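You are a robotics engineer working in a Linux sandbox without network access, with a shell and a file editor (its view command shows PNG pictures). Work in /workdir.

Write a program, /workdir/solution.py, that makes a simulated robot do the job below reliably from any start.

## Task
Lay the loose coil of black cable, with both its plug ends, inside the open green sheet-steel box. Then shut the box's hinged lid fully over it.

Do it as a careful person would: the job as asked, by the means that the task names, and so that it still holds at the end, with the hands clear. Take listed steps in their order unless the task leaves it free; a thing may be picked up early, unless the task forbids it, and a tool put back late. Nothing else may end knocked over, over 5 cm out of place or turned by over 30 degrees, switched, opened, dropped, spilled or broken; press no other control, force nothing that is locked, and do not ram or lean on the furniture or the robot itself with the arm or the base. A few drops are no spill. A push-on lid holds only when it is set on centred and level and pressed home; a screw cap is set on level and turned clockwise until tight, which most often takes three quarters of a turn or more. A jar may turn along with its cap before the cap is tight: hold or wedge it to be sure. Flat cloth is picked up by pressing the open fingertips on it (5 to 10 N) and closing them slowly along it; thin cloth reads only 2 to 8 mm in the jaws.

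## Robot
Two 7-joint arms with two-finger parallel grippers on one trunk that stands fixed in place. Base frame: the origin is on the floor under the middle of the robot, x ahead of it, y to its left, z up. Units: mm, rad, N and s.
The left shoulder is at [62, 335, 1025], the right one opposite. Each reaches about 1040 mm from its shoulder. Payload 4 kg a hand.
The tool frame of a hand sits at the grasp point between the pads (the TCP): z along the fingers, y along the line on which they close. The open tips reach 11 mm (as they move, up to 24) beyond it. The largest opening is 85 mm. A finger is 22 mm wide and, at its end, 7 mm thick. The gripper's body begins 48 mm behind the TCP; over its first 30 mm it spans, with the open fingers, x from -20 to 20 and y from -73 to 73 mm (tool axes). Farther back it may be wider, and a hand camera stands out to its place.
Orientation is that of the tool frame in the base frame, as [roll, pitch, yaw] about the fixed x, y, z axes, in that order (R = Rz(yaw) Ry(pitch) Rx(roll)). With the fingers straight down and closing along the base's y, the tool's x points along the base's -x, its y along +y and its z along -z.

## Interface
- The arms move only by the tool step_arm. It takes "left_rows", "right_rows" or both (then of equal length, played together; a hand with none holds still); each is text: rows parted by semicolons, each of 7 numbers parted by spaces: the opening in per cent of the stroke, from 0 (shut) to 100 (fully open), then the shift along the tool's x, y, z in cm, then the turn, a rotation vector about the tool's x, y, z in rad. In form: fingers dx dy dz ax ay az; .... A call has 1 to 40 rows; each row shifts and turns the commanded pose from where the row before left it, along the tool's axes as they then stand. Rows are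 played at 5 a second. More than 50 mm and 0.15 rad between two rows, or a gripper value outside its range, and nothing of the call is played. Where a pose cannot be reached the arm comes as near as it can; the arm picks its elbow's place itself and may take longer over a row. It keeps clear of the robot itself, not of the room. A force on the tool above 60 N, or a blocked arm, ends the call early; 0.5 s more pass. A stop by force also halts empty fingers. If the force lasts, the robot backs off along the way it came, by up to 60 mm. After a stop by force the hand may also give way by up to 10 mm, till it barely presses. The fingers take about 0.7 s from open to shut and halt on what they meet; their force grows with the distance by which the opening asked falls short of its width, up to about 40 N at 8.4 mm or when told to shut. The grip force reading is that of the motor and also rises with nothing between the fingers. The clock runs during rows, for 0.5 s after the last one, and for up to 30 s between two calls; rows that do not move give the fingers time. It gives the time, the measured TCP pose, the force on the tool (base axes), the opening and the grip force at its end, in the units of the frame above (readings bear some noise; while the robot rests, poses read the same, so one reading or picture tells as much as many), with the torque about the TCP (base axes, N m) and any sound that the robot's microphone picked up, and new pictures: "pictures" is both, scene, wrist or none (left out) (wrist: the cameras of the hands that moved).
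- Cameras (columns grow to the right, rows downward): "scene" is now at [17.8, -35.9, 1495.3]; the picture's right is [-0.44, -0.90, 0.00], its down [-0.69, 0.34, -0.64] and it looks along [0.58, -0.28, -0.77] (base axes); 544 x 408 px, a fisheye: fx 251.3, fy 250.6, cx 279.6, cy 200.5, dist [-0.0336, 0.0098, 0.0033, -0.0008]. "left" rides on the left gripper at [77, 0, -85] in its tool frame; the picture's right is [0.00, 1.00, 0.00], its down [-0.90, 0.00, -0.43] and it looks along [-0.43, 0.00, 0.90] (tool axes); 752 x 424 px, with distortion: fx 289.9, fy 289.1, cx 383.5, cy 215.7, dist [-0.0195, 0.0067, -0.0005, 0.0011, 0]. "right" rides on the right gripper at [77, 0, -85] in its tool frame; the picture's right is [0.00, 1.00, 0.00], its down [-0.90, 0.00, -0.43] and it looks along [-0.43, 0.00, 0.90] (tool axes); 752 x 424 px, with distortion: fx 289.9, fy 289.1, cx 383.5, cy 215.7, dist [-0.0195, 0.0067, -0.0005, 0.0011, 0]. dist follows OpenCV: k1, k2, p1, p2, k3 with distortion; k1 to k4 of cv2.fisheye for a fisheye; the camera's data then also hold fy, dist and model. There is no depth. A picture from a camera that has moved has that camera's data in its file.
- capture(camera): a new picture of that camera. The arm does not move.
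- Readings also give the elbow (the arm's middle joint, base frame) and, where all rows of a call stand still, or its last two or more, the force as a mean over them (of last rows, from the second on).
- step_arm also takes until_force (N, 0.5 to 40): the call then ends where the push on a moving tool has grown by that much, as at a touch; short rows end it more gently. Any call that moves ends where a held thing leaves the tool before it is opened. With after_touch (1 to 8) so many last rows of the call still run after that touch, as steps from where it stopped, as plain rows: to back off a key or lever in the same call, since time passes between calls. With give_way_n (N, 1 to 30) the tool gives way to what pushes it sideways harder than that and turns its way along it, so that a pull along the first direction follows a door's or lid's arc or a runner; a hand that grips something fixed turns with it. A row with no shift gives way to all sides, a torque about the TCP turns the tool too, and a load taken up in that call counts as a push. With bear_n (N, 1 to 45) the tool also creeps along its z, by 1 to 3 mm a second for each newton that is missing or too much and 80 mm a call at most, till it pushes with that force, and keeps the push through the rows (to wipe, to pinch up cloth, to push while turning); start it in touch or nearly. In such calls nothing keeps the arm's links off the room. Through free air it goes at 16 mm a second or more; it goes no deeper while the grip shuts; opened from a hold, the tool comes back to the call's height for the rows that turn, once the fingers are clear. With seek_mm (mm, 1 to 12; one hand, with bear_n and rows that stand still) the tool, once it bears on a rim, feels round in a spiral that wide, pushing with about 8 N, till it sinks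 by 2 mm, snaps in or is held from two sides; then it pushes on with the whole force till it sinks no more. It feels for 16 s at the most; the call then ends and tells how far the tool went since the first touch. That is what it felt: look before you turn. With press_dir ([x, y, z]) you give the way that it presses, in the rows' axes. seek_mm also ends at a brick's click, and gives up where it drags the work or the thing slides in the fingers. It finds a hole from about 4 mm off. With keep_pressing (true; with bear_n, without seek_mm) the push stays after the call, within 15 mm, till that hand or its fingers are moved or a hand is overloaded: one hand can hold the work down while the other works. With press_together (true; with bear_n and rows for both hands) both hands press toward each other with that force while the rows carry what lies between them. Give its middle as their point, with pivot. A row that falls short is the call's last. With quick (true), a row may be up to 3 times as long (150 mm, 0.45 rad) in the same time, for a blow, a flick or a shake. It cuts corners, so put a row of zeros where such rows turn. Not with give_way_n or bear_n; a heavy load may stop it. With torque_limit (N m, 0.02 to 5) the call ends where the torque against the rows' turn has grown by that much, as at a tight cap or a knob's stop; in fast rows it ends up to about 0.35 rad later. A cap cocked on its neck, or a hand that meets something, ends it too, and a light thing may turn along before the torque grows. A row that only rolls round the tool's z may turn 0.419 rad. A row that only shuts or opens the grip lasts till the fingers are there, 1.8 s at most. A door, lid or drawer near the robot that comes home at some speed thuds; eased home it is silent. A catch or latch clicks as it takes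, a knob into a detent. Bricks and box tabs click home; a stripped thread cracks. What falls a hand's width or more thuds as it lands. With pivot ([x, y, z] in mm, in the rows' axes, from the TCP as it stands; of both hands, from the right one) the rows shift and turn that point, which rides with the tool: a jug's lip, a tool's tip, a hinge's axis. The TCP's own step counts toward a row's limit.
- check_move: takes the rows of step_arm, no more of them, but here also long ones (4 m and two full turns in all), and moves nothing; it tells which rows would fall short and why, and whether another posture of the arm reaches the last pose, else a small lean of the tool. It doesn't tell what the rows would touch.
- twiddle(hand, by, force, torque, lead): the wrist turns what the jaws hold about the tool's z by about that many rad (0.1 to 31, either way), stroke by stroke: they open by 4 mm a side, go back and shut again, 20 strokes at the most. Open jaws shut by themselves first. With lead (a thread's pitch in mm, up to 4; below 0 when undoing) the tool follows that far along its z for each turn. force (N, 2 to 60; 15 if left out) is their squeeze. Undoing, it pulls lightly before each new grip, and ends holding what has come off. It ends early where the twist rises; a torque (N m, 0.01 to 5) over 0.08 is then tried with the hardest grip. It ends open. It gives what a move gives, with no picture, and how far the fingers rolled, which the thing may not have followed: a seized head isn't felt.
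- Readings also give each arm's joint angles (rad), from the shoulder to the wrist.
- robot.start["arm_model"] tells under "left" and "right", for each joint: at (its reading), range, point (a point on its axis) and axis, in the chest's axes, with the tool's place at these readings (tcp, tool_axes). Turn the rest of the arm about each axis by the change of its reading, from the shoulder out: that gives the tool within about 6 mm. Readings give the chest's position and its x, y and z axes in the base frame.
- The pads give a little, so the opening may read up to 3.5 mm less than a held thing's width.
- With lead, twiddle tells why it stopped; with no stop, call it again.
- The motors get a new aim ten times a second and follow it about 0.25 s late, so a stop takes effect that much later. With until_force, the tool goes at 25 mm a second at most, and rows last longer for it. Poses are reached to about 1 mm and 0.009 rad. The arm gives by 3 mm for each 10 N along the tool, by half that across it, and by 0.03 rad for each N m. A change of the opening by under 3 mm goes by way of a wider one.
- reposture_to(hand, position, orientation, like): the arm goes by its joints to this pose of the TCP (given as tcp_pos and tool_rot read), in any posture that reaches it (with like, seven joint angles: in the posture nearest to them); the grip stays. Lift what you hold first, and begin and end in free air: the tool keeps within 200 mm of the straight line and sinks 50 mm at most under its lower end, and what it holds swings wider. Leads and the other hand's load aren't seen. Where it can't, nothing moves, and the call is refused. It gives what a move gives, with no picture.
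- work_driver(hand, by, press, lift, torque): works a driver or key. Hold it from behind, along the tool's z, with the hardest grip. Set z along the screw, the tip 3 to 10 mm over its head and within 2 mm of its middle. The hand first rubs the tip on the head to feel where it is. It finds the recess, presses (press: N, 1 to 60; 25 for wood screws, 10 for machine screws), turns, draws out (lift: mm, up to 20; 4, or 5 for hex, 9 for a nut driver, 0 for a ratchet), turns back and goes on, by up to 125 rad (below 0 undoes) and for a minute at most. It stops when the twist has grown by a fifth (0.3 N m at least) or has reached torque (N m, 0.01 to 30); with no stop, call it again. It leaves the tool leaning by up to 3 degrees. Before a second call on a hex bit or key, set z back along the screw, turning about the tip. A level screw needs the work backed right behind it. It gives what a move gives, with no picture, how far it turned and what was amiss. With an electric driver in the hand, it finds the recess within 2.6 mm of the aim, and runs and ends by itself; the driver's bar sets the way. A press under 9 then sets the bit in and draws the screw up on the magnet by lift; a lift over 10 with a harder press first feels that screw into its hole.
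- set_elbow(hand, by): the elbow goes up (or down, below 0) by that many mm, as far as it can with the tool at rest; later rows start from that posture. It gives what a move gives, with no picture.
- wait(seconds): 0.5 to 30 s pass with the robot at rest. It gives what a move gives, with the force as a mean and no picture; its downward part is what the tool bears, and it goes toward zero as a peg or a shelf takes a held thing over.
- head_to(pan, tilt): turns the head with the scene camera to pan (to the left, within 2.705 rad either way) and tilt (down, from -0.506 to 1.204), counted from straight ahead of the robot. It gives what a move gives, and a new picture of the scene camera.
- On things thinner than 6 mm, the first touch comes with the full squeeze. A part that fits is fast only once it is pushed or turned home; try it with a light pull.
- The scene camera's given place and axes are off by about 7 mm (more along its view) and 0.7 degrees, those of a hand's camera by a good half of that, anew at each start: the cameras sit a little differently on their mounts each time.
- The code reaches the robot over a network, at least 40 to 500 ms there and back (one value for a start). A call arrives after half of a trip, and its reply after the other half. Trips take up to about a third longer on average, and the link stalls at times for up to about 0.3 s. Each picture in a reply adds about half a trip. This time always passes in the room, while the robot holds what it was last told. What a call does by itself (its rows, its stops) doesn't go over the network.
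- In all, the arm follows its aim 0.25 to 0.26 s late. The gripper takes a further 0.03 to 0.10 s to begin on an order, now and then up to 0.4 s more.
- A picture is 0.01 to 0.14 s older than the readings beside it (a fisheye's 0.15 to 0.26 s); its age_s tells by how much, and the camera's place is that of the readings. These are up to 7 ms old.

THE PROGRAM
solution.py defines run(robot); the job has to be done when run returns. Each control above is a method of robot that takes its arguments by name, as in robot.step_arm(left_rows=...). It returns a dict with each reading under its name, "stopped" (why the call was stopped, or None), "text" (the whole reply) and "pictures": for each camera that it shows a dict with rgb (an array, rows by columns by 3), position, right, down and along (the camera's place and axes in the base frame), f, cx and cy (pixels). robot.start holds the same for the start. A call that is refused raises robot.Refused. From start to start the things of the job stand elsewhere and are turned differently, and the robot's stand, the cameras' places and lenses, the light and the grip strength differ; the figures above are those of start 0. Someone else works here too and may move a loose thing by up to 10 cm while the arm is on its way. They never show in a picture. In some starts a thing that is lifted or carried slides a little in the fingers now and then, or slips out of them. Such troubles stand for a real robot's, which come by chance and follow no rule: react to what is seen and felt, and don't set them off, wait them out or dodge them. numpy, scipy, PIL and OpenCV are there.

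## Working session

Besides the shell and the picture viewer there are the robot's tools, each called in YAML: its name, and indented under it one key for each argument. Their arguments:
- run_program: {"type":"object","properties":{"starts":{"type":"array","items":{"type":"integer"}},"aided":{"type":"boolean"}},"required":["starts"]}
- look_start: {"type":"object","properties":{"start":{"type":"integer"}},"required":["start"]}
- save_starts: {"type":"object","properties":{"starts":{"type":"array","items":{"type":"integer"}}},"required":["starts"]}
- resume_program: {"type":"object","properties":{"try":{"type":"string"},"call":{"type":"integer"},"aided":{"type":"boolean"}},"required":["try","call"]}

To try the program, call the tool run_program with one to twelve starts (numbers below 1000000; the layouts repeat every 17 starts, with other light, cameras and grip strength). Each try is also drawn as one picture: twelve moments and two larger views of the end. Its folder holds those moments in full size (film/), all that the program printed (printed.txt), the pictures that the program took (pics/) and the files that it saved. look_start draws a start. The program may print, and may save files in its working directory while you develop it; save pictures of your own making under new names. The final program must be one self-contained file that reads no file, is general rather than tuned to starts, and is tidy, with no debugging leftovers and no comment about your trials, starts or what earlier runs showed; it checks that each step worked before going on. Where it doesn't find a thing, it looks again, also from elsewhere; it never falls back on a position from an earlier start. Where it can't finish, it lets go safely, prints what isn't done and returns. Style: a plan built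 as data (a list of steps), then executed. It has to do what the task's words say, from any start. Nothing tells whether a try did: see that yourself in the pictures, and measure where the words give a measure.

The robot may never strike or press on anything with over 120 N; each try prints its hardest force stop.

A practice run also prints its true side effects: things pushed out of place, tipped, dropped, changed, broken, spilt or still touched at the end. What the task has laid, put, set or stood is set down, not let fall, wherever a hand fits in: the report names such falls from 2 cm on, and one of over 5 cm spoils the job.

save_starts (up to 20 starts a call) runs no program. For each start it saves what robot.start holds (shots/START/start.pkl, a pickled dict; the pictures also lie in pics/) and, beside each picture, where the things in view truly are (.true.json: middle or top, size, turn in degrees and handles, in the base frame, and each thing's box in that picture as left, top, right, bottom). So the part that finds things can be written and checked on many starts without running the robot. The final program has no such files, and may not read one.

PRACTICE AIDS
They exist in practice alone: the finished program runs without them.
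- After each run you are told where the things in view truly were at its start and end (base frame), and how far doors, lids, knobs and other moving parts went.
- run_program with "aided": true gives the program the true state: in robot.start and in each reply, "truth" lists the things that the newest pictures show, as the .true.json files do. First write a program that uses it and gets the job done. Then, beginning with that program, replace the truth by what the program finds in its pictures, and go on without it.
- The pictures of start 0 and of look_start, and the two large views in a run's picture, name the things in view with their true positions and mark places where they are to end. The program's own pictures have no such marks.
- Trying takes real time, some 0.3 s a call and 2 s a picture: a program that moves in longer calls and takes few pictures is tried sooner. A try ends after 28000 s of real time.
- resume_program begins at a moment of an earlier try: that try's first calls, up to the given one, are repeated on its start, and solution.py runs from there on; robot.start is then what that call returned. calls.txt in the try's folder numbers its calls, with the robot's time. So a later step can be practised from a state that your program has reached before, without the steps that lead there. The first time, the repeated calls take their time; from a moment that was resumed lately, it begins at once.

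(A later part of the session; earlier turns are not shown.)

```bash
cd /workdir; wc -l src/*.py dev/*.py; cat src/10_head.py src/20_see.py
```

```text
  225 src/10_head.py
  169 src/20_see.py
   74 src/21_box.py
   75 src/22_cable.py
  159 src/30_arm.py
  183 src/40_plan.py
  248 src/50_job.py
   18 dev/aid.py
   39 dev/base.py
   24 dev/cam.py
   19 dev/crop.py
    7 dev/data.py
   35 dev/drop.py
   53 dev/exp1.py
   33 dev/exp2.py
   26 dev/explore1.py
   45 dev/explore2.py
   35 dev/explore3.py
   52 dev/explore4.py
   25 dev/kin.py
   29 dev/log.py
   10 dev/mont.py
   18 dev/see.py
   20 dev/shots.py
   23 dev/tbox.py
   18 dev/tcab.py
   20 dev/tplan.py
   16 dev/ttilt.py
 1698 total
"""Lay the coiled cable in the green steel box, then shut the box's lid.

Units are mm, rad and N. A pose is a 4 x 4 matrix in the base frame.
Box frame: origin under its middle, x along it, y toward the hinge, z up.
Lid frame: origin on the hinge, the box's axes when shut.
Cable frame: origin in the middle of the coil, x toward the plugs, z across the coil.
"""
from collections import Counter, namedtuple
from itertools import islice, product

import cv2
import numpy as np
from scipy.ndimage import maximum_filter
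from scipy.spatial.transform import Rotation

X, Y, Z = np.eye(3)

# The box and its lid.
HALF_LENGTH, HALF_WIDTH, HEIGHT, WALL = 105.0, 70.0, 75.0, 3.0
HINGE = np.array([0.0, 72.0, 76.0])
LID_OPEN = np.radians(105)
LID_DEPTH = 142.0
HANDLE = np.array([40.0, -117.0, 29.0])  # an end of the handle's bar, in the lid frame

# The cable.
COIL_RADIUS, BUNDLE_RADIUS, PLUG_END = 29.5, 7.0, 87.0

# The hands.
STROKE = 85.0
PINCH_OPENING = 36.0
RELEASE_OPENING = 32.0
HANDLE_OPENING = 50.0
CAMERA_PLACE = np.array([77.0, 0.0, -85.0])
CAMERA_VIEW = np.array([-0.43, 0.0, 0.90])


class Setback(Exception):
    """A step did not work."""


# ---------------------------------------------------------------- geometry

def unit(v):
    return v / (np.linalg.norm(v, axis=-1, keepdims=True) + 1e-9)


def toward(bearing):
    return np.cos(bearing) * X + np.sin(bearing) * Y


def pose(position=(0, 0, 0), turn=(0, 0, 0)):
    """The pose with this position and rotation vector."""
    result = np.eye(4)
    result[:3, :3] = cv2.Rodrigues(np.asarray(turn, float))[0]
    result[:3, 3] = position
    return result


def aimed(position, z, x_near):
    """The pose with this z axis whose x axis is nearest to x_near."""
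    z = unit(np.asarray(z, float))
    x = unit(x_near - z * (x_near @ z))
    result = pose(position)
    result[:3, :3] = np.column_stack([x, np.cross(z, x), z])
    return result


def inverse(frame):
    return np.linalg.inv(frame)


def apply(frame, points):
    return np.asarray(points, float) @ frame[:3, :3].T + frame[:3, 3]


def shifted(frame, by):
    return pose(by) @ frame


def turned(frame, turn, about):
    """The frame, turned by a rotation vector of the base frame about a point."""
    return pose(about, turn) @ shifted(frame, -about)


def turn_between(a, b):
    """The rotation vector from a to b, in a's axes."""
    return Rotation.from_matrix(a[:3, :3].T @ b[:3, :3]).as_rotvec()


def distance(a, b):
    return np.linalg.norm(a[:3, 3] - b[:3, 3])


def angle_between(a, b):
    return np.linalg.norm(turn_between(a, b))


def heading(frame):
    return np.arctan2(frame[1, 0], frame[0, 0])


def tilt(frame):
    return np.arccos(min(1.0, abs(frame[2, 2])))


def lies_flat(cable):
    return tilt(cable) < 0.01


def wrapped(angle):
    return (angle + np.pi) % (2 * np.pi) - np.pi


def track(poses, step, turn_step):
    """Closely spaced poses on the straight lines through the given ones, less the first."""
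    result = []
    for a, b in zip(poses, poses[1:]):
        turn = turn_between(a, b)
        count = int(np.ceil(max(distance(a, b) / step, np.linalg.norm(turn) / turn_step, 1)))
        for share in np.arange(1, count + 1) / count:
            result.append(shifted(a @ pose(turn=turn * share), (b[:3, 3] - a[:3, 3]) * share))
    return result


def line(a, b, step):
    a, b = np.asarray(a, float), np.asarray(b, float)
    return np.linspace(a, b, int(np.linalg.norm(b - a) / step) + 2)


def sheet(half_x, half_y, step):
    return (line(-half_x * X, half_x * X, step)[:, None] + line(-half_y * Y, half_y * Y, step)).reshape(-1, 3)


def gap_to_blocks(points, blocks):
    """The least distance from the points to blocks given as (low corner, high corner)."""
    outside = np.maximum(blocks[:, None, 0] - points, points - blocks[:, None, 1])
    return np.sqrt((np.maximum(outside, 0) ** 2).sum(-1).min())


# ---------------------------------------------------------------- the shapes of things

def tip_reach(opening):
    """How far the fingertips reach beyond the TCP; they swing forward as they shut."""
    return 24.5 - (opening - 10) ** 2 / 417


def finger_blocks(opening):
    """Blocks in the tool frame that hold the two fingers with their links."""
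    half, tip = opening / 2, tip_reach(opening)
    spans = [(11, half, half + 7, tip - 38, tip), (10, half, half + 13, tip - 38, tip - 7),
             (19, half, half + 16, tip - 58, tip - 38), (14, half, half + 32, tip - 58, tip - 44),
             (20, half / 2, half + 16, -60, tip - 58), (14, half, 50 + 0.55 * half, -52, tip - 58),
             (20, 0, 63 + half / 4, -78, -52)]
    return np.sort([[(-x, side * inner, back), (x, side * outer, front)]
                    for x, inner, outer, back, front in spans for side in (-1, 1)], axis=1)


def hand_blocks(opening):
    """The fingers' blocks, and those of the gripper's body, the wrist and the camera."""
    return np.vstack([finger_blocks(opening), [[(-42, -70, -115), (42, 70, -78)],
                                               [(-48, -48, -350), (48, 48, -115)],
                                               [(40, -60, -125), (98, 60, -74)]]])


def lowest(frame, blocks):
    """The height of the lowest corner of blocks that ride with the frame."""
    return frame[2, 3] + (blocks * frame[2, :3]).min(1).sum(1).min()


CABLE_BLOCKS = np.array([[(-37, -19, -7), (PLUG_END, 19, 7)],
                         [(-19, -37, -7), (19, 37, 7)],
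                         [(-30, -30, -7), (30, 30, 7)]], float)
CABLE_CORE = np.vstack([[COIL_RADIUS * toward(angle) for angle in np.radians(np.arange(0, 360, 12))],
                        *(line((36, y, 0), (PLUG_END - BUNDLE_RADIUS, y, 0), 6) for y in (-12, 12))])


class Box:
    """Where the box stands and how far its lid is open."""

    def __init__(self, x, y, z, yaw, angle=LID_OPEN):
        self.values = np.array([x, y, z, yaw, angle], float)
        self.frame = pose((x, y, z), Z * yaw)
        self.bench, self.angle = z, angle
        a, b, c = HALF_LENGTH - WALL / 2, HALF_WIDTH - WALL / 2, HEIGHT / 2
        self.panels = [(self.frame @ aimed(side * b * Y + c * Z, Y, X), (a, c)) for side in (-1, 1)]
        self.panels += [(self.frame @ aimed(side * a * X + c * Z, X, Y), (b, c)) for side in (-1, 1)]
        self.panels += [(self.lid() @ pose(-LID_DEPTH / 2 * Y), (HALF_LENGTH, LID_DEPTH / 2))]
        self.surface = np.vstack([apply(frame, sheet(*halves, 9)) for frame, halves in self.panels]
                                 + [apply(self.lid(), line(HANDLE * (-1, 1, 1), HANDLE, 9))])

    def at(self, x, y, z):
        return apply(self.frame, (x, y, z))

    def floor(self, points):
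        """The height of what lies under each point: the box's floor or the bench."""
        inside = np.abs(apply(inverse(self.frame), points)[..., :2]) < (HALF_LENGTH, HALF_WIDTH)
        return self.bench + WALL * inside.all(-1)

    def lid(self, angle=None):
        return self.frame @ pose(HINGE, -X * (self.angle if angle is None else angle))

    def screens(self, eye, points):
        """For each point: whether a wall or the lid stands between it and the eye."""
        hidden = False
        for frame, halves in self.panels:
            near, far = apply(inverse(frame), eye), apply(inverse(frame), points)
            share = near[2] / (near[2] - far[..., 2:] + 1e-9)
            hit = near[:2] + share * (far[..., :2] - near[:2])
            hidden = hidden | ((np.abs(share - 0.5) < 0.5) & (np.abs(hit) < halves)).all(-1)
        return hidden

    def gap(self, poses, blocks):
        """How near blocks that ride with these poses come to the box."""
        return min(gap_to_blocks(apply(inverse(p), self.surface), blocks) for p in poses)

    def room(self, cable):
        """How far the whole cable is inside the walls; below 0 where part of it is outside."""
        core = apply(inverse(self.frame) @ cable, CABLE_CORE)
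        return np.min((HALF_LENGTH, HALF_WIDTH) - np.abs(core[:, :2])) - WALL - BUNDLE_RADIUS

    def holds(self, cable):
        """Whether the cable lies flat on the box's floor, and so with its plugs inside the walls."""
        return lies_flat(cable) and self.floor(cable[:3, 3]) > self.bench


# ---------------------------------------------------------------- seeing
# A wire is the model of a thing's edges: an array of points along them, paired with
# points 1 mm farther along. A pose is found by making its wire lie on a picture's edges.

def wire(segments, step):
    parts = [(line(a, b, step), unit(np.subtract(b, a, dtype=float))) for a, b in segments]
    return np.concatenate([(points, points + along) for points, along in parts], axis=1)


def hoop(radius, height, count):
    angles = np.linspace(0, 2 * np.pi, count, endpoint=False) + np.array([[0], [1 / radius]])
    return np.stack([radius * np.cos(angles), radius * np.sin(angles), height + 0 * angles], -1)


def loop(corners):
    return list(zip(corners, np.roll(corners, 1, axis=0)))


def rectangle(x, y, z):
    return np.array([(-x, -y, z), (x, -y, z), (x, y, z), (-x, y, z)], float)


def pad_wire(opening):
    half, tip = opening / 2, tip_reach(opening)
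    edges = np.array([[(-11, half, tip), (11, half, tip)],
                      [(11, half, tip), (11, half + 7, tip)],
                      [(11, half + 1, tip - 37), (11, half + 7, tip - 37)],
                      [(-11, half, tip), (-11, half, tip - 37)],
                      [(11, half + 1, tip), (11, half + 1, tip - 37)],
                      [(11, half + 7, tip), (11, half + 7, tip - 37)]])
    across = np.vstack([edges[:3], edges[:3] * (1, -1, 1)])
    along = np.vstack([edges[3:], edges[3:] * (1, -1, 1)])
    return np.hstack([wire(across, 1), wire(along, 3)])


def many_poses(positions, turns):
    result = np.tile(np.eye(4), (len(positions), 1, 1))
    result[:, :3, :3] = Rotation.from_rotvec(turns).as_matrix()
    result[:, :3, 3] = positions
    return result


def placed(frames, model):
    """The model's points in each of the frames."""
    points = model.reshape(-1, 3) @ frames[:, :3, :3].swapaxes(1, 2) + frames[:, None, :3, 3]
    return points.reshape(len(frames), *model.shape)


def best_fit(score, start, spread, rounds=12, count=160):
    """The values near start that score best, and their score: sample, and narrow in on the best."""
    random = np.random.default_rng(0)
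    middle, scatter = np.array(start, float), np.diag(spread)
    for _ in range(rounds):
        samples = middle + random.normal(size=(count, len(scatter))) @ scatter
        best = samples[np.argsort(score(samples))[-count // 8:]]
        middle, scatter = best.mean(0), (best - middle) / np.sqrt(len(best))
    return middle, score(middle[None])[0]


def blurred(image, sigma):
    return cv2.GaussianBlur(image, (0, 0), sigma)


def edge_tensor(layer):
    """Each pixel's edge direction, its angle doubled so that the sign drops out, and its energy."""
    gx, gy = cv2.Scharr(layer, cv2.CV_32F, 1, 0), cv2.Scharr(layer, cv2.CV_32F, 0, 1)
    return np.dstack([gy ** 2 - gx ** 2, -2 * gx * gy, gx ** 2 + gy ** 2 + 1e-7])


class View:
    """A picture with its camera's data, its green parts and its edges."""

    def __init__(self, picture):
        self.lens = picture
        self.place = np.array(picture["position"], float)
        self.axes = np.array([picture[key] for key in ("right", "down", "along")], float)
        rgb = picture["rgb"].astype(np.float32)
        lit = rgb.sum(2) > 30
        self.unhidden = np.ones(lit.shape, np.float32)

        red, green, blue = cv2.split(np.log(blurred(rgb, 1.0) + 8))
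        tints = [tint - np.median(tint[lit]) for tint in (green - 0.8 * red - 0.2 * blue, green - blue)]
        self.greenness = np.clip((np.minimum(tints[0], tints[1] + 0.08) - 0.05) / 0.03, -1, 1)

        # Colour is grainy, so only its strong edges count. Each edge is then measured
        # against those around it, which brings out the faint ones in the shade.
        colour = edge_tensor(tints[0])
        colour *= (colour[..., 2:] / (colour[..., 2:] + 20 * np.median(colour[lit, 2]))) ** 2
        tensor = blurred(colour + edge_tensor(np.log(blurred(cv2.cvtColor(rgb, cv2.COLOR_RGB2GRAY), 0.7) + 10)), 1.0)
        energy = tensor[..., 2]
        faint = np.minimum(0.5 * np.exp(blurred(np.log(energy), 6)), 4 * np.median(energy[lit]))
        self.edges = tensor[..., :2] / (energy + faint)[..., None]
        self.soft_edges = blurred(self.edges, 2.2)

    def project(self, points):
        """The pixel (column, row) of each point."""
        local = (np.asarray(points) - self.place).astype(np.float32) @ self.axes.T.astype(np.float32)
        x, y, z = np.moveaxis(local, -1, 0)
        k = [float(value) for value in self.lens["dist"]]
        if self.lens["model"] == "fisheye":
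            off_axis = np.hypot(x, y) + 1e-6
            angle = np.arctan2(off_axis, z)
            scale = angle * np.polyval(k[3::-1] + [1], angle ** 2) / off_axis
            a, b = x * scale, y * scale
        else:
            depth = np.maximum(z, 0.4 * np.hypot(x, y) + 1)
            x, y = x / depth, y / depth
            r2 = x * x + y * y
            scale = 1 + r2 * (k[0] + r2 * (k[1] + r2 * k[4])) + 2 * (k[2] * y + k[3] * x)
            a, b = x * scale + k[3] * r2, y * scale + k[2] * r2
        return np.stack([self.lens["cx"] + self.lens["f"] * a,
                         self.lens["cy"] + self.lens["fy"] * b], -1).astype(np.float32)

    @staticmethod
    def sample(image, pixels):
        """The image's values at a table of pixels; 0 outside it."""
        return np.concatenate([cv2.remap(image, pixels[first:first + 30000], None, cv2.INTER_LINEAR)
                               for first in range(0, len(pixels), 30000)])

    def hide(self, frame, blocks):
        """Leave out of account what these blocks hide."""
        for block in blocks:
            corners = apply(frame, list(product(*block.T)))
            cv2.fillConvexPoly(self.unhidden, cv2.convexHull(self.project(corners).astype(np.int32)), 0)
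        self.unhidden = cv2.erode(self.unhidden, np.ones((5, 5)))
        self.greenness *= self.unhidden


def support(views, wires, soft=False, curved=False, box=None):
    """For each wire, up to 1: how well the views' edges run along it where nothing hides it.

    For a curved wire, what a straight edge would give as well is not counted.
    """
    agreement, weight = 0, 1
    for view in views:
        pixels = view.project(wires)
        across, down = np.moveaxis(unit(pixels[:, 1] - pixels[:, 0]), -1, 0)
        wanted = np.stack([across ** 2 - down ** 2, 2 * across * down], -1)
        in_sight = view.sample(view.unhidden, pixels[:, 0])[..., None]
        if box:
            in_sight[box.screens(view.place, wires[:, 0])] = 0
        if curved:
            wanted -= (wanted * in_sight).sum(1, keepdims=True) / (in_sight.sum(1, keepdims=True) + 1e-3)
        wanted *= in_sight
        agreement += (wanted * view.sample(view.soft_edges if soft else view.edges, pixels[:, 0])).sum((1, 2))
        weight += (wanted ** 2).sum((1, 2))
    return agreement / np.sqrt(weight * wires.shape[2] * len(views))


class HandCamera:
    """Finds how far a hand's camera sits off its given place, from where it sees the finger pads."""

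    SHIFTS = np.array([a * X + b * Y + c * CAMERA_VIEW
                       for a, b, c in product(range(-13, 14), range(-12, 13), range(-16, 17, 2))])

    def __init__(self):
        self.votes = np.zeros(len(self.SHIFTS))
        self.shift = np.zeros(3)

    def view(self, picture, tool, opening):
        view = View(picture)
        if opening > 25:
            wires = apply(tool, pad_wire(opening) - self.SHIFTS[:, None, None])
            self.votes += support([view], wires)
            weights = np.exp(100 * (self.votes - self.votes.max()) / max(1, 2 * self.votes.max()))
            self.shift = weights @ self.SHIFTS / weights.sum()
        view.place += tool[:3, :3] @ self.shift
        view.hide(tool, finger_blocks(opening))
        return view
```

```bash
cd /workdir; cat src/21_box.py src/22_cable.py
```

```text
# ---------------------------------------------------------------- finding the box

BODY_CORNERS = np.vstack([rectangle(HALF_LENGTH, HALF_WIDTH, z) for z in (0, HEIGHT)])
LID_CORNERS = rectangle(HALF_LENGTH, LID_DEPTH / 2, 2) - LID_DEPTH / 2 * Y
RIM, FOOT = (rectangle(HALF_LENGTH - WALL / 2, HALF_WIDTH - WALL / 2, z) for z in (HEIGHT, 1))
BODY_WIRE = wire(loop(RIM) + loop(FOOT) + list(zip(FOOT, RIM)), 8)
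LID_WIRE = np.hstack([wire(loop(LID_CORNERS)[:3], 8),
                      wire([(HANDLE * (-0.8, 1, 1) + side * Y, HANDLE * (0.8, 1, 1) + side * Y)
                            for side in (-3.5, 3.5)], 3)])


def box_frames(values):
    """The frames of body and lid for rows of x, y, z, yaw and the lid's angle."""
    body = many_poses(values[:, :3], values[:, 3:4] * Z)
    return body, body @ many_poses(np.tile(HINGE, (len(values), 1)), -values[:, 4:5] * X)


def outline_sums(view, values, image):
    """For each row of box values, the sum of the image within the box's outline."""
    image = cv2.resize(image, None, fx=0.5, fy=0.5, interpolation=cv2.INTER_AREA)
    body, lid = box_frames(values)
    sums = []
    for shapes in zip(view.project(placed(body, BODY_CORNERS)), view.project(placed(lid, LID_CORNERS))):
        inside = np.zeros_like(image)
        for corners in shapes:
            cv2.fillConvexPoly(inside, cv2.convexHull((corners * 4).astype(np.int32)), 1, shift=3)
        sums.append(np.vdot(inside, image))
    return np.array(sums)


def fit_outline(views, start, spread):
    """The box values whose outline takes in the most green and the least of anything else."""
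    weights = [(np.linalg.norm(view.place - start[:3]) / view.lens["f"]) ** 2 for view in views]
    return best_fit(lambda values: sum(weight * outline_sums(view, values, view.greenness)
                                       for weight, view in zip(weights, views)), start, spread, count=96)


def green_share(view, box):
    """The share of the box's outline that is green, or 0 if too little of it is in the picture."""
    green, seen = (outline_sums(view, box.values[None], image)[0] for image in (view.greenness, view.unhidden))
    return (1 + green / seen) / 2 if seen > 150 else 0.0


def locate_box(views):
    """The open box, roughly, wherever it stands within reach; None if it isn't seen."""
    spots = np.array(list(product(range(200, 1101, 20), range(-800, 801, 20), range(600, 1001, 40))), float)
    green = 0
    for view in views:
        sigma = 50 * view.lens["f"] / np.linalg.norm(view.place - spots.mean(0))
        green = green + view.sample(blurred(np.maximum(view.greenness, 0), sigma), view.project(spots[:, None] + HEIGHT * Z))[:, 0]
    fits = [fit_outline(views, np.r_[spots[np.argmax(green)], yaw, LID_OPEN], (40, 40, 40, 0.4, 0))
            for yaw in np.arange(6) * np.pi / 3]
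    box = Box(*max(fits, key=lambda fit: fit[1])[0])
    return box if max(green_share(view, box) for view in views) > 0.6 else None


def fit_box(box, view, shift=0, rise=0, swing=0):
    """The box as a close view shows it, and its score. It may have moved and swung by about so much."""
    def score(values):
        body, lid = box_frames(values)
        return support([view], np.concatenate([placed(body, BODY_WIRE), placed(lid, LID_WIRE)], 2), soft)

    spread = np.array([shift, shift, rise, shift / 200, swing])
    fine = np.minimum(spread, (4, 4, 4, 0.03, 0.05))
    fits = []
    for values in (box.values, fit_outline([view], box.values, spread)[0]):
        for soft, share in ((True, 1), (False, 0.4)):
            values, fit = best_fit(score, values, fine * share, rounds=8)
        fits.append((Box(*values), fit))
    return max(fits, key=lambda entry: entry[1])


# ---------------------------------------------------------------- finding the cable

COIL_WIRE = np.hstack([hoop(COIL_RADIUS + out, up, 32) for out, up in ((-4, 0), (4, 0), (0, -3), (0, 3))])
ROUGH_COIL_WIRE = np.hstack([hoop(COIL_RADIUS + out, 0, 24) for out in (-3, 3)])
PLUG_WIRE = wire([((38, y, -5), (51, y, -5)) for y in (-12, 12)]
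                 + [((53, y, -4), (86, y, -4)) for y in (-16, -8, 6, 18)]
                 + [((x, y1, -2), (x, y2, -2)) for x in (53, 74, 86) for y1, y2 in ((-14, -10), (8, 16))], 3)
SPINS = np.array([pose(turn=Z * spin) @ pose(turn=X * flip)
                  for spin, flip in product(np.radians(np.arange(0, 360, 4)), (0, np.pi))])
FLAT = [np.zeros(3)]
ASLANT = [lean * toward(bearing) for lean, count in ((0.45, 7), (0.75, 12), (1.05, 18), (1.3, 20), (1.55, 20))
          for bearing in np.linspace(0, 2 * np.pi, count, endpoint=False)]

Sighting = namedtuple("Sighting", "score coil plugs cable")


def cable_support(views, box, frames, soft=False):
    """For each of these poses of the cable: its score, and how well its coil and its plugs show."""
    coil = support(views, placed(frames, COIL_WIRE), soft, True, box)
    plugs = support(views, placed(frames, PLUG_WIRE), soft, False, box)
    return coil * (1 + np.minimum(plugs, 0.6)), coil, plugs


def fit_cable(views, box, start, spread, pivot):
    """The best sighting near start; spread tells how far it may shift, and turn about the pivot."""
    def frames(steps):
        values = steps * spread
        return many_poses(values[:, :3] + pivot, values[:, 3:]) @ shifted(start, -pivot)

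    def score(steps):
        return cable_support(views, box, frames(steps), soft)[0] - 0.004 * (steps ** 2).sum(1)

    best = np.zeros(6)
    for soft, share in ((True, 1), (False, 0.4)):
        best, _ = best_fit(score, best, np.full(6, share), rounds=7, count=120)
    return Sighting(*np.ravel(cable_support(views, box, frames(best[None]))), frames(best[None])[0])


def follow_cable(views, box, cable):
    """A sighting of the resting cable near where it was thought to be."""
    free = 0 if lies_flat(cable) else 1
    return fit_cable(views, box, cable, (5, 5, 5 * free, 0.15 * free, 0.15 * free, 0.1), cable[:3, 3])


def likely_coils(view, box, middle, reach, leans):
    """The poses of a resting coil, within reach of middle, that the view supports best."""
    steps = np.arange(-reach, reach, 4.5)
    spots = middle + steps[:, None, None] * X + steps[:, None] * Y
    found = []
    for lean in leans:
        spots[..., 2] = box.floor(spots) + BUNDLE_RADIUS + COIL_RADIUS * np.sin(np.linalg.norm(lean))
        seen = (view.sample(view.unhidden, view.project(spots)) > 0) & ~box.screens(view.place, spots)
        scores, coil = np.zeros(seen.shape), apply(pose(turn=lean), ROUGH_COIL_WIRE)
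        if seen.any():
            scores[seen] = np.concatenate([support([view], part[:, None, None] + coil, curved=True)
                                           for part in np.array_split(spots[seen], 1 + seen.sum() // 3000)])
        peaks = (scores == maximum_filter(scores, 7)) & (scores > 0.1)
        found += [(score, pose(spot, lean)) for score, spot in zip(scores[peaks], spots[peaks])]
    return [coil for _, coil in sorted(found, key=lambda entry: -entry[0])[:20 + 2 * len(leans)]]


def locate_cable(views, box, middle, reach, leans):
    """The best sighting within reach of middle, of a cable that rests with one of these leans."""
    coils = [pose(middle, leans[0])]
    for view in views:
        for coil in likely_coils(view, box, middle, reach, leans):
            ray = view.place - coil[:3, 3]
            coils += [shifted(coil, ray * rise / ray[2]) for rise in ([0] if leans is FLAT else range(0, 61, 8))]
    coils = np.array(coils)
    coils = coils[np.argsort(-support(views, placed(coils, COIL_WIRE), curved=True, box=box))[:8 + len(leans) // 4]]
    cables = np.array([spun[cable_support(views, box, spun)[0].argmax()] for spun in coils[:, None] @ SPINS])
    best = cables[np.argsort(-cable_support(views, box, cables)[0])[:2 + len(leans) // 20]]
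    return max((follow_cable(views, box, cable) for cable in best), key=lambda sighting: sighting.score)
```

```bash
cd /workdir; cat src/30_arm.py src/40_plan.py
```

```text
# ---------------------------------------------------------------- the arms

class Arm:
    """One arm: its kinematics, its latest readings and its moves."""

    JOINT_MARGIN = 0.15
    STRETCH = 728.0  # from the shoulder to the wrist, with the elbow still a little bent

    def __init__(self, rig, name):
        self.rig, self.name = rig, name
        start = rig.robot.start
        model = start["arm_model"][name]
        chest = pose(start["chest position"])
        chest[:3, :3] = np.transpose(start["chest axes"])
        self.model_angles = np.array(model["at"])
        self.low, self.high = np.transpose(model["range"])
        self.points = apply(chest, model["point"])
        self.axes = unit(np.array(model["axis"]) @ chest[:3, :3].T)
        tool_x, _, tool_z = np.array(model["tool_axes"])
        self.model_tool = chest @ aimed(model["tcp"], tool_z, tool_x)
        self.shoulder = self.points[1]
        self.wrist = apply(inverse(self.model_tool), self.points[5])
        self.opening = STROKE

    def reading(self, what):
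        return np.array(self.rig.readings[f"{self.name}_{what}"], float)

    @property
    def tool(self):
        turn = Rotation.from_euler("xyz", self.reading("tool_rot")).as_rotvec()
        return pose(self.reading("tcp_pos"), turn)

    @property
    def angles(self):
        return self.reading("joint angles")

    @property
    def width(self):
        return float(self.reading("width"))

    def forward(self, angles):
        """The tool's pose and each joint's point and axis at these joint angles."""
        frame, points, axes = np.eye(4), [], []
        for point, axis, turn in zip(self.points, self.axes, angles - self.model_angles):
            points.append(apply(frame, point))
            axes.append(frame[:3, :3] @ axis)
            joint = pose(point, axis * turn)
            joint[:3, 3] -= joint[:3, :3] @ point
            frame = frame @ joint
        return frame @ self.model_tool, np.array(points), np.array(axes)

    def stretch(self, tool):
        return np.linalg.norm(apply(tool, self.wrist) - self.shoulder)

    def solve(self, goal, angles):
        """Joint angles near the given ones that reach the goal, or None.

        The freedom of the elbow is used to keep the joints off their ends.
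        """
        if self.stretch(goal) > self.STRETCH:
            return None
        for round_ in range(40):
            tool, points, axes = self.forward(angles)
            error = np.r_[(goal[:3, 3] - tool[:3, 3]) / 300, tool[:3, :3] @ turn_between(tool, goal)]
            if round_ and np.abs(error).max() < 2e-3:
                return angles if np.min(self.slack(angles)) > self.JOINT_MARGIN else None
            jacobian = np.vstack([np.cross(axes, tool[:3, 3] - points).T / 300, axes.T])
            ease = np.maximum(0, 0.6 - self.slack(angles)) * np.sign(self.low + self.high - 2 * angles)
            ease *= 0.5 * (round_ < 4)
            step = ease + jacobian.T @ np.linalg.solve(jacobian @ jacobian.T + 1e-3 * np.eye(6),
                                                       error - jacobian @ ease)
            angles = angles + step * min(1, 0.5 / (np.abs(step).max() + 1e-9))
        return None

    def slack(self, angles):
        return np.minimum(angles - self.low, self.high - angles)

    def posture(self, goal):
        """Joint angles with the elbow up that reach the goal, or None."""
        reach = apply(goal, self.wrist) - self.shoulder
        bend = 2 * np.arccos(min(0.98, np.linalg.norm(reach) / 735))
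        seed = np.array([np.arctan2(reach[1], reach[0]) * self.axes[0, 2],
                         np.arccos(unit(reach)[2]) - 0.42 * bend, 0, bend, 0, 0, 0])
        for joint, column in ((4, 2), (5, 2), (6, 0)):
            tool, _, axes = self.forward(seed)
            have = np.cross(axes[5], axes[4]) if joint == 4 else tool[:3, column]
            want = goal[:3, column] - axes[joint] * (axes[joint] @ goal[:3, column])
            seed[joint] = np.arctan2(np.cross(have, want) @ axes[joint], have @ want)
            if joint == 4:
                seed[joint] = wrapped(2 * seed[joint]) / 2
        return self.solve(goal, seed)

    def follows(self, angles, poses):
        """The joint angles after going through these poses, or None if the arm can't."""
        for goal in track([self.forward(angles)[0], *poses], 60, 0.3):
            angles = self.solve(goal, angles)
            if angles is None:
                return None
        return angles

    def play(self, rows, **options):
        """Play rows, in as many calls as they take; tells why they were stopped, if they were."""
        for first in range(0, len(rows), 40):
            text = ";".join(" ".join(f"{v:.5f}" for v in (100 * self.opening / STROKE, *row))
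                            for row in rows[first:first + 40])
            reply = self.rig.call("step_arm", **{f"{self.name}_rows": text}, **options)
            if reply["stopped"]:
                return reply["stopped"]
        return None

    def run_through(self, poses, step, turn_step, **options):
        """Go through the poses on straight lines; tells why the hand was stopped, if it was."""
        for _ in range(2):
            way = [self.tool, *track([self.tool, *poses], step, turn_step)]
            stopped = self.play([(*apply(inverse(a), b[:3, 3]) / 10, *turn_between(a, b))
                                 for a, b in zip(way, way[1:])], **options)
            # Word of a slip may come late, and then stops the open hand as it sets out.
            if not (stopped and "left the tool" in stopped and self.opening > 0):
                break
        return stopped

    def move(self, *poses, step=30, turn_step=0.12):
        """Go through the poses, and check the arrival."""
        stopped = self.run_through(poses, step, turn_step)
        if stopped:
            raise Setback(f"the {self.name} hand was {stopped}")
        if distance(self.tool, poses[-1]) > 10 or angle_between(self.tool, poses[-1]) > 0.1:
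            raise Setback(f"the {self.name} hand fell short of its goal")

    def feel(self, *poses, force, step=4):
        """Go slowly through the poses till the hand meets something; tells whether it did."""
        stopped = self.run_through(poses, step, 0.05, until_force=force)
        if stopped and "as much as was asked" not in stopped:
            raise Setback(f"the {self.name} hand was {stopped}")
        return bool(stopped)

    def grip(self, opening):
        self.opening = opening
        self.play([np.zeros(6)] * 4)

    def raised(self, tool, height):
        """A pose in free air over the given one, drawn in toward the shoulder as reach needs."""
        tool = shifted(tool, Z * max(0, height - tool[2, 3]))
        inward = unit((self.shoulder - apply(tool, self.wrist)) * (1, 1, 0))
        for _ in range(40):
            if self.stretch(tool) < 670:
                break
            tool = shifted(tool, 10 * inward)
        return tool

    def swing(self, goal, angles):
        """Go by the joints to a pose in free air."""
        orientation = Rotation.from_matrix(goal[:3, :3]).as_euler("xyz")
        reply = self.rig.call("reposture_to", hand=self.name, position=goal[:3, 3].tolist(),
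                              orientation=orientation.tolist(), like=angles.tolist())
        if reply["stopped"] or distance(self.tool, goal) > 15:
            raise Setback(f"the {self.name} arm did not reach its new posture")


# ---------------------------------------------------------------- planning

CARRY_HEIGHT = 25.0  # of the cable over the bench
OVER_RIM = HEIGHT + 22.0  # of the cable over the bench, where it crosses the rim
SAFE_GAP = 7.0
SHUT = 2 * BUNDLE_RADIUS  # the opening of fingers that hold the bundle
TIP_SWING = tip_reach(SHUT) - tip_reach(PINCH_OPENING) + 1  # room under the fingertips for shutting them

# hold is the tool's pose in the cable's frame; a route's way and goal are poses of the cable.
Transfer = namedtuple("Transfer", "arm hold hover route")
Route = namedtuple("Route", "way goal crosses_rim")


def pinches(box, cable):
    """Tool poses that pinch the coil's bundle from above, each with its awkwardness, the plainest first."""
    leans = [0 * X] + [np.tan(angle) * toward(bearing)
                       for angle, bearing in product((0.12, 0.3, 0.5), np.arange(12) * np.pi / 6)]
    fingers, core, found = finger_blocks(PINCH_OPENING), apply(cable, CABLE_CORE), []
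    for around, lean in product(np.radians(np.arange(30, 331, 15)), leans):
        spoke, down = cable @ pose(turn=Z * around), unit(lean - Z)
        middle, tangent = apply(spoke, COIL_RADIUS * X), spoke[:3, 1]
        tool = aimed(middle - down * tip_reach(SHUT), down, tangent)
        bite = min(10, (lowest(tool, fingers) - box.floor(middle)) / -down[2] - TIP_SWING)
        tool, slant = shifted(tool, bite * down), abs(down @ tangent)
        if slant > 0.65 or bite + 8 * slant < 3.5:
            continue
        if min(gap_to_blocks(apply(inverse(shifted(tool, -back * down)), core), fingers)
               for back in (-3, 25)) > BUNDLE_RADIUS + 1:
            awkwardness = abs(around - np.pi) + 3 * np.linalg.norm(lean) + 2 * slant
            found += [(awkwardness, tool), (awkwardness, tool @ pose(turn=Z * np.pi))]
    return sorted(found, key=lambda entry: entry[0])


def at_height(cable, height):
    """The cable's pose, moved up or down till its lowest point is at this height."""
    return shifted(cable, Z * (height + BUNDLE_RADIUS - apply(cable, CABLE_CORE)[:, 2].min()))


def near_end(box):
    """Which end of the box, along its x, faces the robot."""
    return -1.0 if box.frame[:2, 0] @ box.frame[:2, 3] > 0 else 1.0


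def places_in_box(arm, box, hold):
    """Poses of the cable on the box's floor that the hand can give it, the best first."""
    facing_front = heading(box.frame) - np.pi / 2 - heading(hold)
    outward = unit((box.at(0, 0, 0) - arm.shoulder) * (1, 1, 0))
    for lean, twist in product((0, 0.12, 0.24), (0, 0.25, -0.25, 0.5, -0.5)):
        flat = pose(box.at(0, 0, WALL + BUNDLE_RADIUS), Z * (facing_front + twist))
        core = apply(inverse(box.frame) @ flat, CABLE_CORE)[:, :2]
        options = []
        for shift in np.arange(-30, 31, 6):
            cable = shifted(flat, box.frame[:3, :2] @ ((shift, 0) - (core.min(0) + core.max(0)) / 2))
            cable = turned(cable, lean * np.cross(outward, Z), cable[:3, 3])
            tool = cable @ hold
            if box.room(cable) > 12 and arm.stretch(shifted(tool, Z * OVER_RIM)) < arm.STRETCH:
                gap = box.gap([tool, shifted(tool, 40 * Z)], hand_blocks(RELEASE_OPENING))
                options.append((min(gap, box.room(cable) - 6), cable))
        margin, cable = max(options, key=lambda option: option[0], default=(0, None))
        if margin > SAFE_GAP:
            yield at_height(cable, box.bench + WALL)


def sweep(start, end, long_way=False):
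    """Poses from start to end that turn about the vertical, the short or the long way round."""
    turn = wrapped(heading(end) - heading(start))
    if long_way:
        turn -= np.sign(turn) * 2 * np.pi
    count = int(abs(turn) / 0.4) + 1
    return [shifted(turned(start, Z * turn * share, start[:3, 3]), (end[:3, 3] - start[:3, 3]) * share)
            for share in np.arange(1, count) / count] + [end]


def routes_into_box(arm, box, cable, hold):
    """Ways into the box: low over the bench, then up before its near end, to cross the rim from there."""
    outward, low, high = box.frame[:3, 0] * near_end(box), box.bench + CARRY_HEIGHT, box.bench + OVER_RIM
    for goal in places_in_box(arm, box, hold):
        trailing = ((apply(goal, CABLE_CORE) - box.at(0, 0, 0)) @ outward).min()
        brink = at_height(shifted(goal, outward * (HALF_LENGTH + 20 - trailing)), high)
        for height, run_up, long_way in product((low, high), (25, 90), (False, True)):
            lifted, before = at_height(cable, height), at_height(shifted(brink, outward * run_up), height)
            yield Route([lifted, *sweep(lifted, before, long_way), brink], goal, True)


def routes_within_box(arm, box, cable, hold):
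    """The way by which a cable that fell into the box is laid anew, nearer to the middle."""
    along = box.frame[:3, 0]
    goal = shifted(cable, along * np.clip((box.at(0, 0, 0) - cable[:3, 3]) @ along, -15, 15))
    yield Route([at_height(cable, box.bench + CARRY_HEIGHT)], goal, False)


def routes_to_bench(arm, box, cable, hold):
    """Ways to the bench before the box's near end, with the cable levelled as far as the hand can lean."""
    normal, spot = cable[:3, 2] * np.sign(cable[2, 2]), box.at(near_end(box) * (HALF_LENGTH + 170), 20, 0)
    options = [turned(cable, unit(np.cross(normal, up)) * np.arccos(normal @ up) * share, cable[:3, 3])
               for up, share in product((Z, -Z), (1, 0.85, 0.7))]
    level = min((p for p in options if (p @ hold)[2, 2] < -np.cos(0.62)), key=tilt, default=None)
    if level is None or tilt(level) > 0.55:
        return
    for height, turn in product((CARRY_HEIGHT, OVER_RIM), (0, 0.7, -0.7, 1.5, -1.5)):
        lifted, before, after = (at_height(p, box.bench + height) for p in (cable, cable, level))
        before, after = (shifted(turned(p, Z * turn, p[:3, 3]), (spot - p[:3, 3]) * (1, 1, 0))
                         for p in (before, after))
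        yield Route([lifted, before, after], at_height(after, box.bench), False)


def above_goal(route):
    return at_height(route.goal, apply(route.way[-1], CABLE_CORE)[:, 2].min() - BUNDLE_RADIUS)


def workable(arm, angles, box, cable, hold, route):
    """Whether the arm can follow the route with hand and cable clear of the box and the bench."""
    corners = [*route.way, above_goal(route), route.goal]
    way = track(corners, 20, 0.2)
    tools, hand = [p @ hold for p in way], hand_blocks(SHUT)
    least_gap = min(SAFE_GAP, box.gap([cable], CABLE_BLOCKS) - 2) if box.holds(cable) else SAFE_GAP
    return (max(arm.stretch(p) for p in tools) < arm.STRETCH
            and lowest(tools[-1], hand[-3:]) > box.bench + 15
            and box.gap(way, CABLE_BLOCKS) > least_gap
            and box.gap(tools, hand) > SAFE_GAP / 2
            and arm.follows(angles, [p @ hold for p in corners]) is not None)


def transfers(arms, box, cable, routes, failed):
    """Transfers by such routes, each with its cost, from the plainest pinches that have not failed before."""
    for awkwardness, tool in pinches(box, cable):
        hold, hover = inverse(cable) @ tool, tool @ pose(-Z * (75 + 70 * np.sin(tilt(cable))))
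        if (any(distance(tool, other) < 12 and angle_between(tool, other) < 0.4 for other in failed)
                or box.gap(track([hover, tool], 20, 1), hand_blocks(PINCH_OPENING)) < SAFE_GAP / 2):
            continue
        for arm in arms:
            angles = arm.posture(hover)
            route = angles is not None and next((route for route in routes(arm, box, cable, hold)
                                                 if workable(arm, angles, box, cable, hold, route)), None)
            turning = route and sum(map(angle_between, route.way, route.way[1:]))
            yield route and (2 * awkwardness + turning + 30 * tilt(route.goal), Transfer(arm, hold, hover, route))


def plan_transfer(arms, box, cable, failed):
    """The hand, pinch and route that take the cable into the box or else to a better spot; or None."""
    if box.holds(cable):
        choices = [(routes_within_box, 1000)]
    elif lies_flat(cable):
        choices = [(routes_into_box, 60), (routes_to_bench, 1000)]
    else:
        choices = [(routes_to_bench, 1000)]
    for routes, patience in choices:
        tried = islice(transfers(arms, box, cable, routes, failed), patience)
        best = min(islice(filter(None, tried), 4), key=lambda entry: entry[0], default=None)
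        if best:
            return best[1]
    return None


def handle_grip(box, end, angle, back=0.0):
    """The tool pose that holds the handle at one end, coming along the hinge and a little downward."""
    along = -end * X * np.cos(0.35) - Z * np.sin(0.35)
    point = (HANDLE - 6 * X) * (end, 1, 1)
    return box.lid(angle) @ aimed(point - back * along, along, Z)


def off_the_lid(box, end):
    """The poses by which the hand leaves the handle of the shut lid."""
    return [handle_grip(box, end, 0, 45), shifted(handle_grip(box, end, 0, 75), 70 * Z)]


def plan_lid(arms, box):
    """The hand, and the end of the handle, with which the lid can be led all the way down."""
    for end, arm in product((near_end(box), -near_end(box)), arms):
        angles = arm.posture(handle_grip(box, end, box.angle, 160))
        arc = [handle_grip(box, end, angle) for angle in np.linspace(box.angle, 0, 12)]
        if angles is not None and arm.follows(angles, arc + off_the_lid(box, end)) is not None:
            return arm, end
    raise Setback("neither hand can lead the lid down")


def vantage(target, bearing, reach, pitch):
    """The tool pose whose camera sees the target, clear of the fingers, from this side and distance."""
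    side, lean = toward(bearing), pitch - 0.25
    camera = target + reach * (np.sin(pitch) * side + np.cos(pitch) * Z)
    return aimed(camera, -np.sin(lean) * side - np.cos(lean) * Z, side) @ pose(-CAMERA_PLACE)
```

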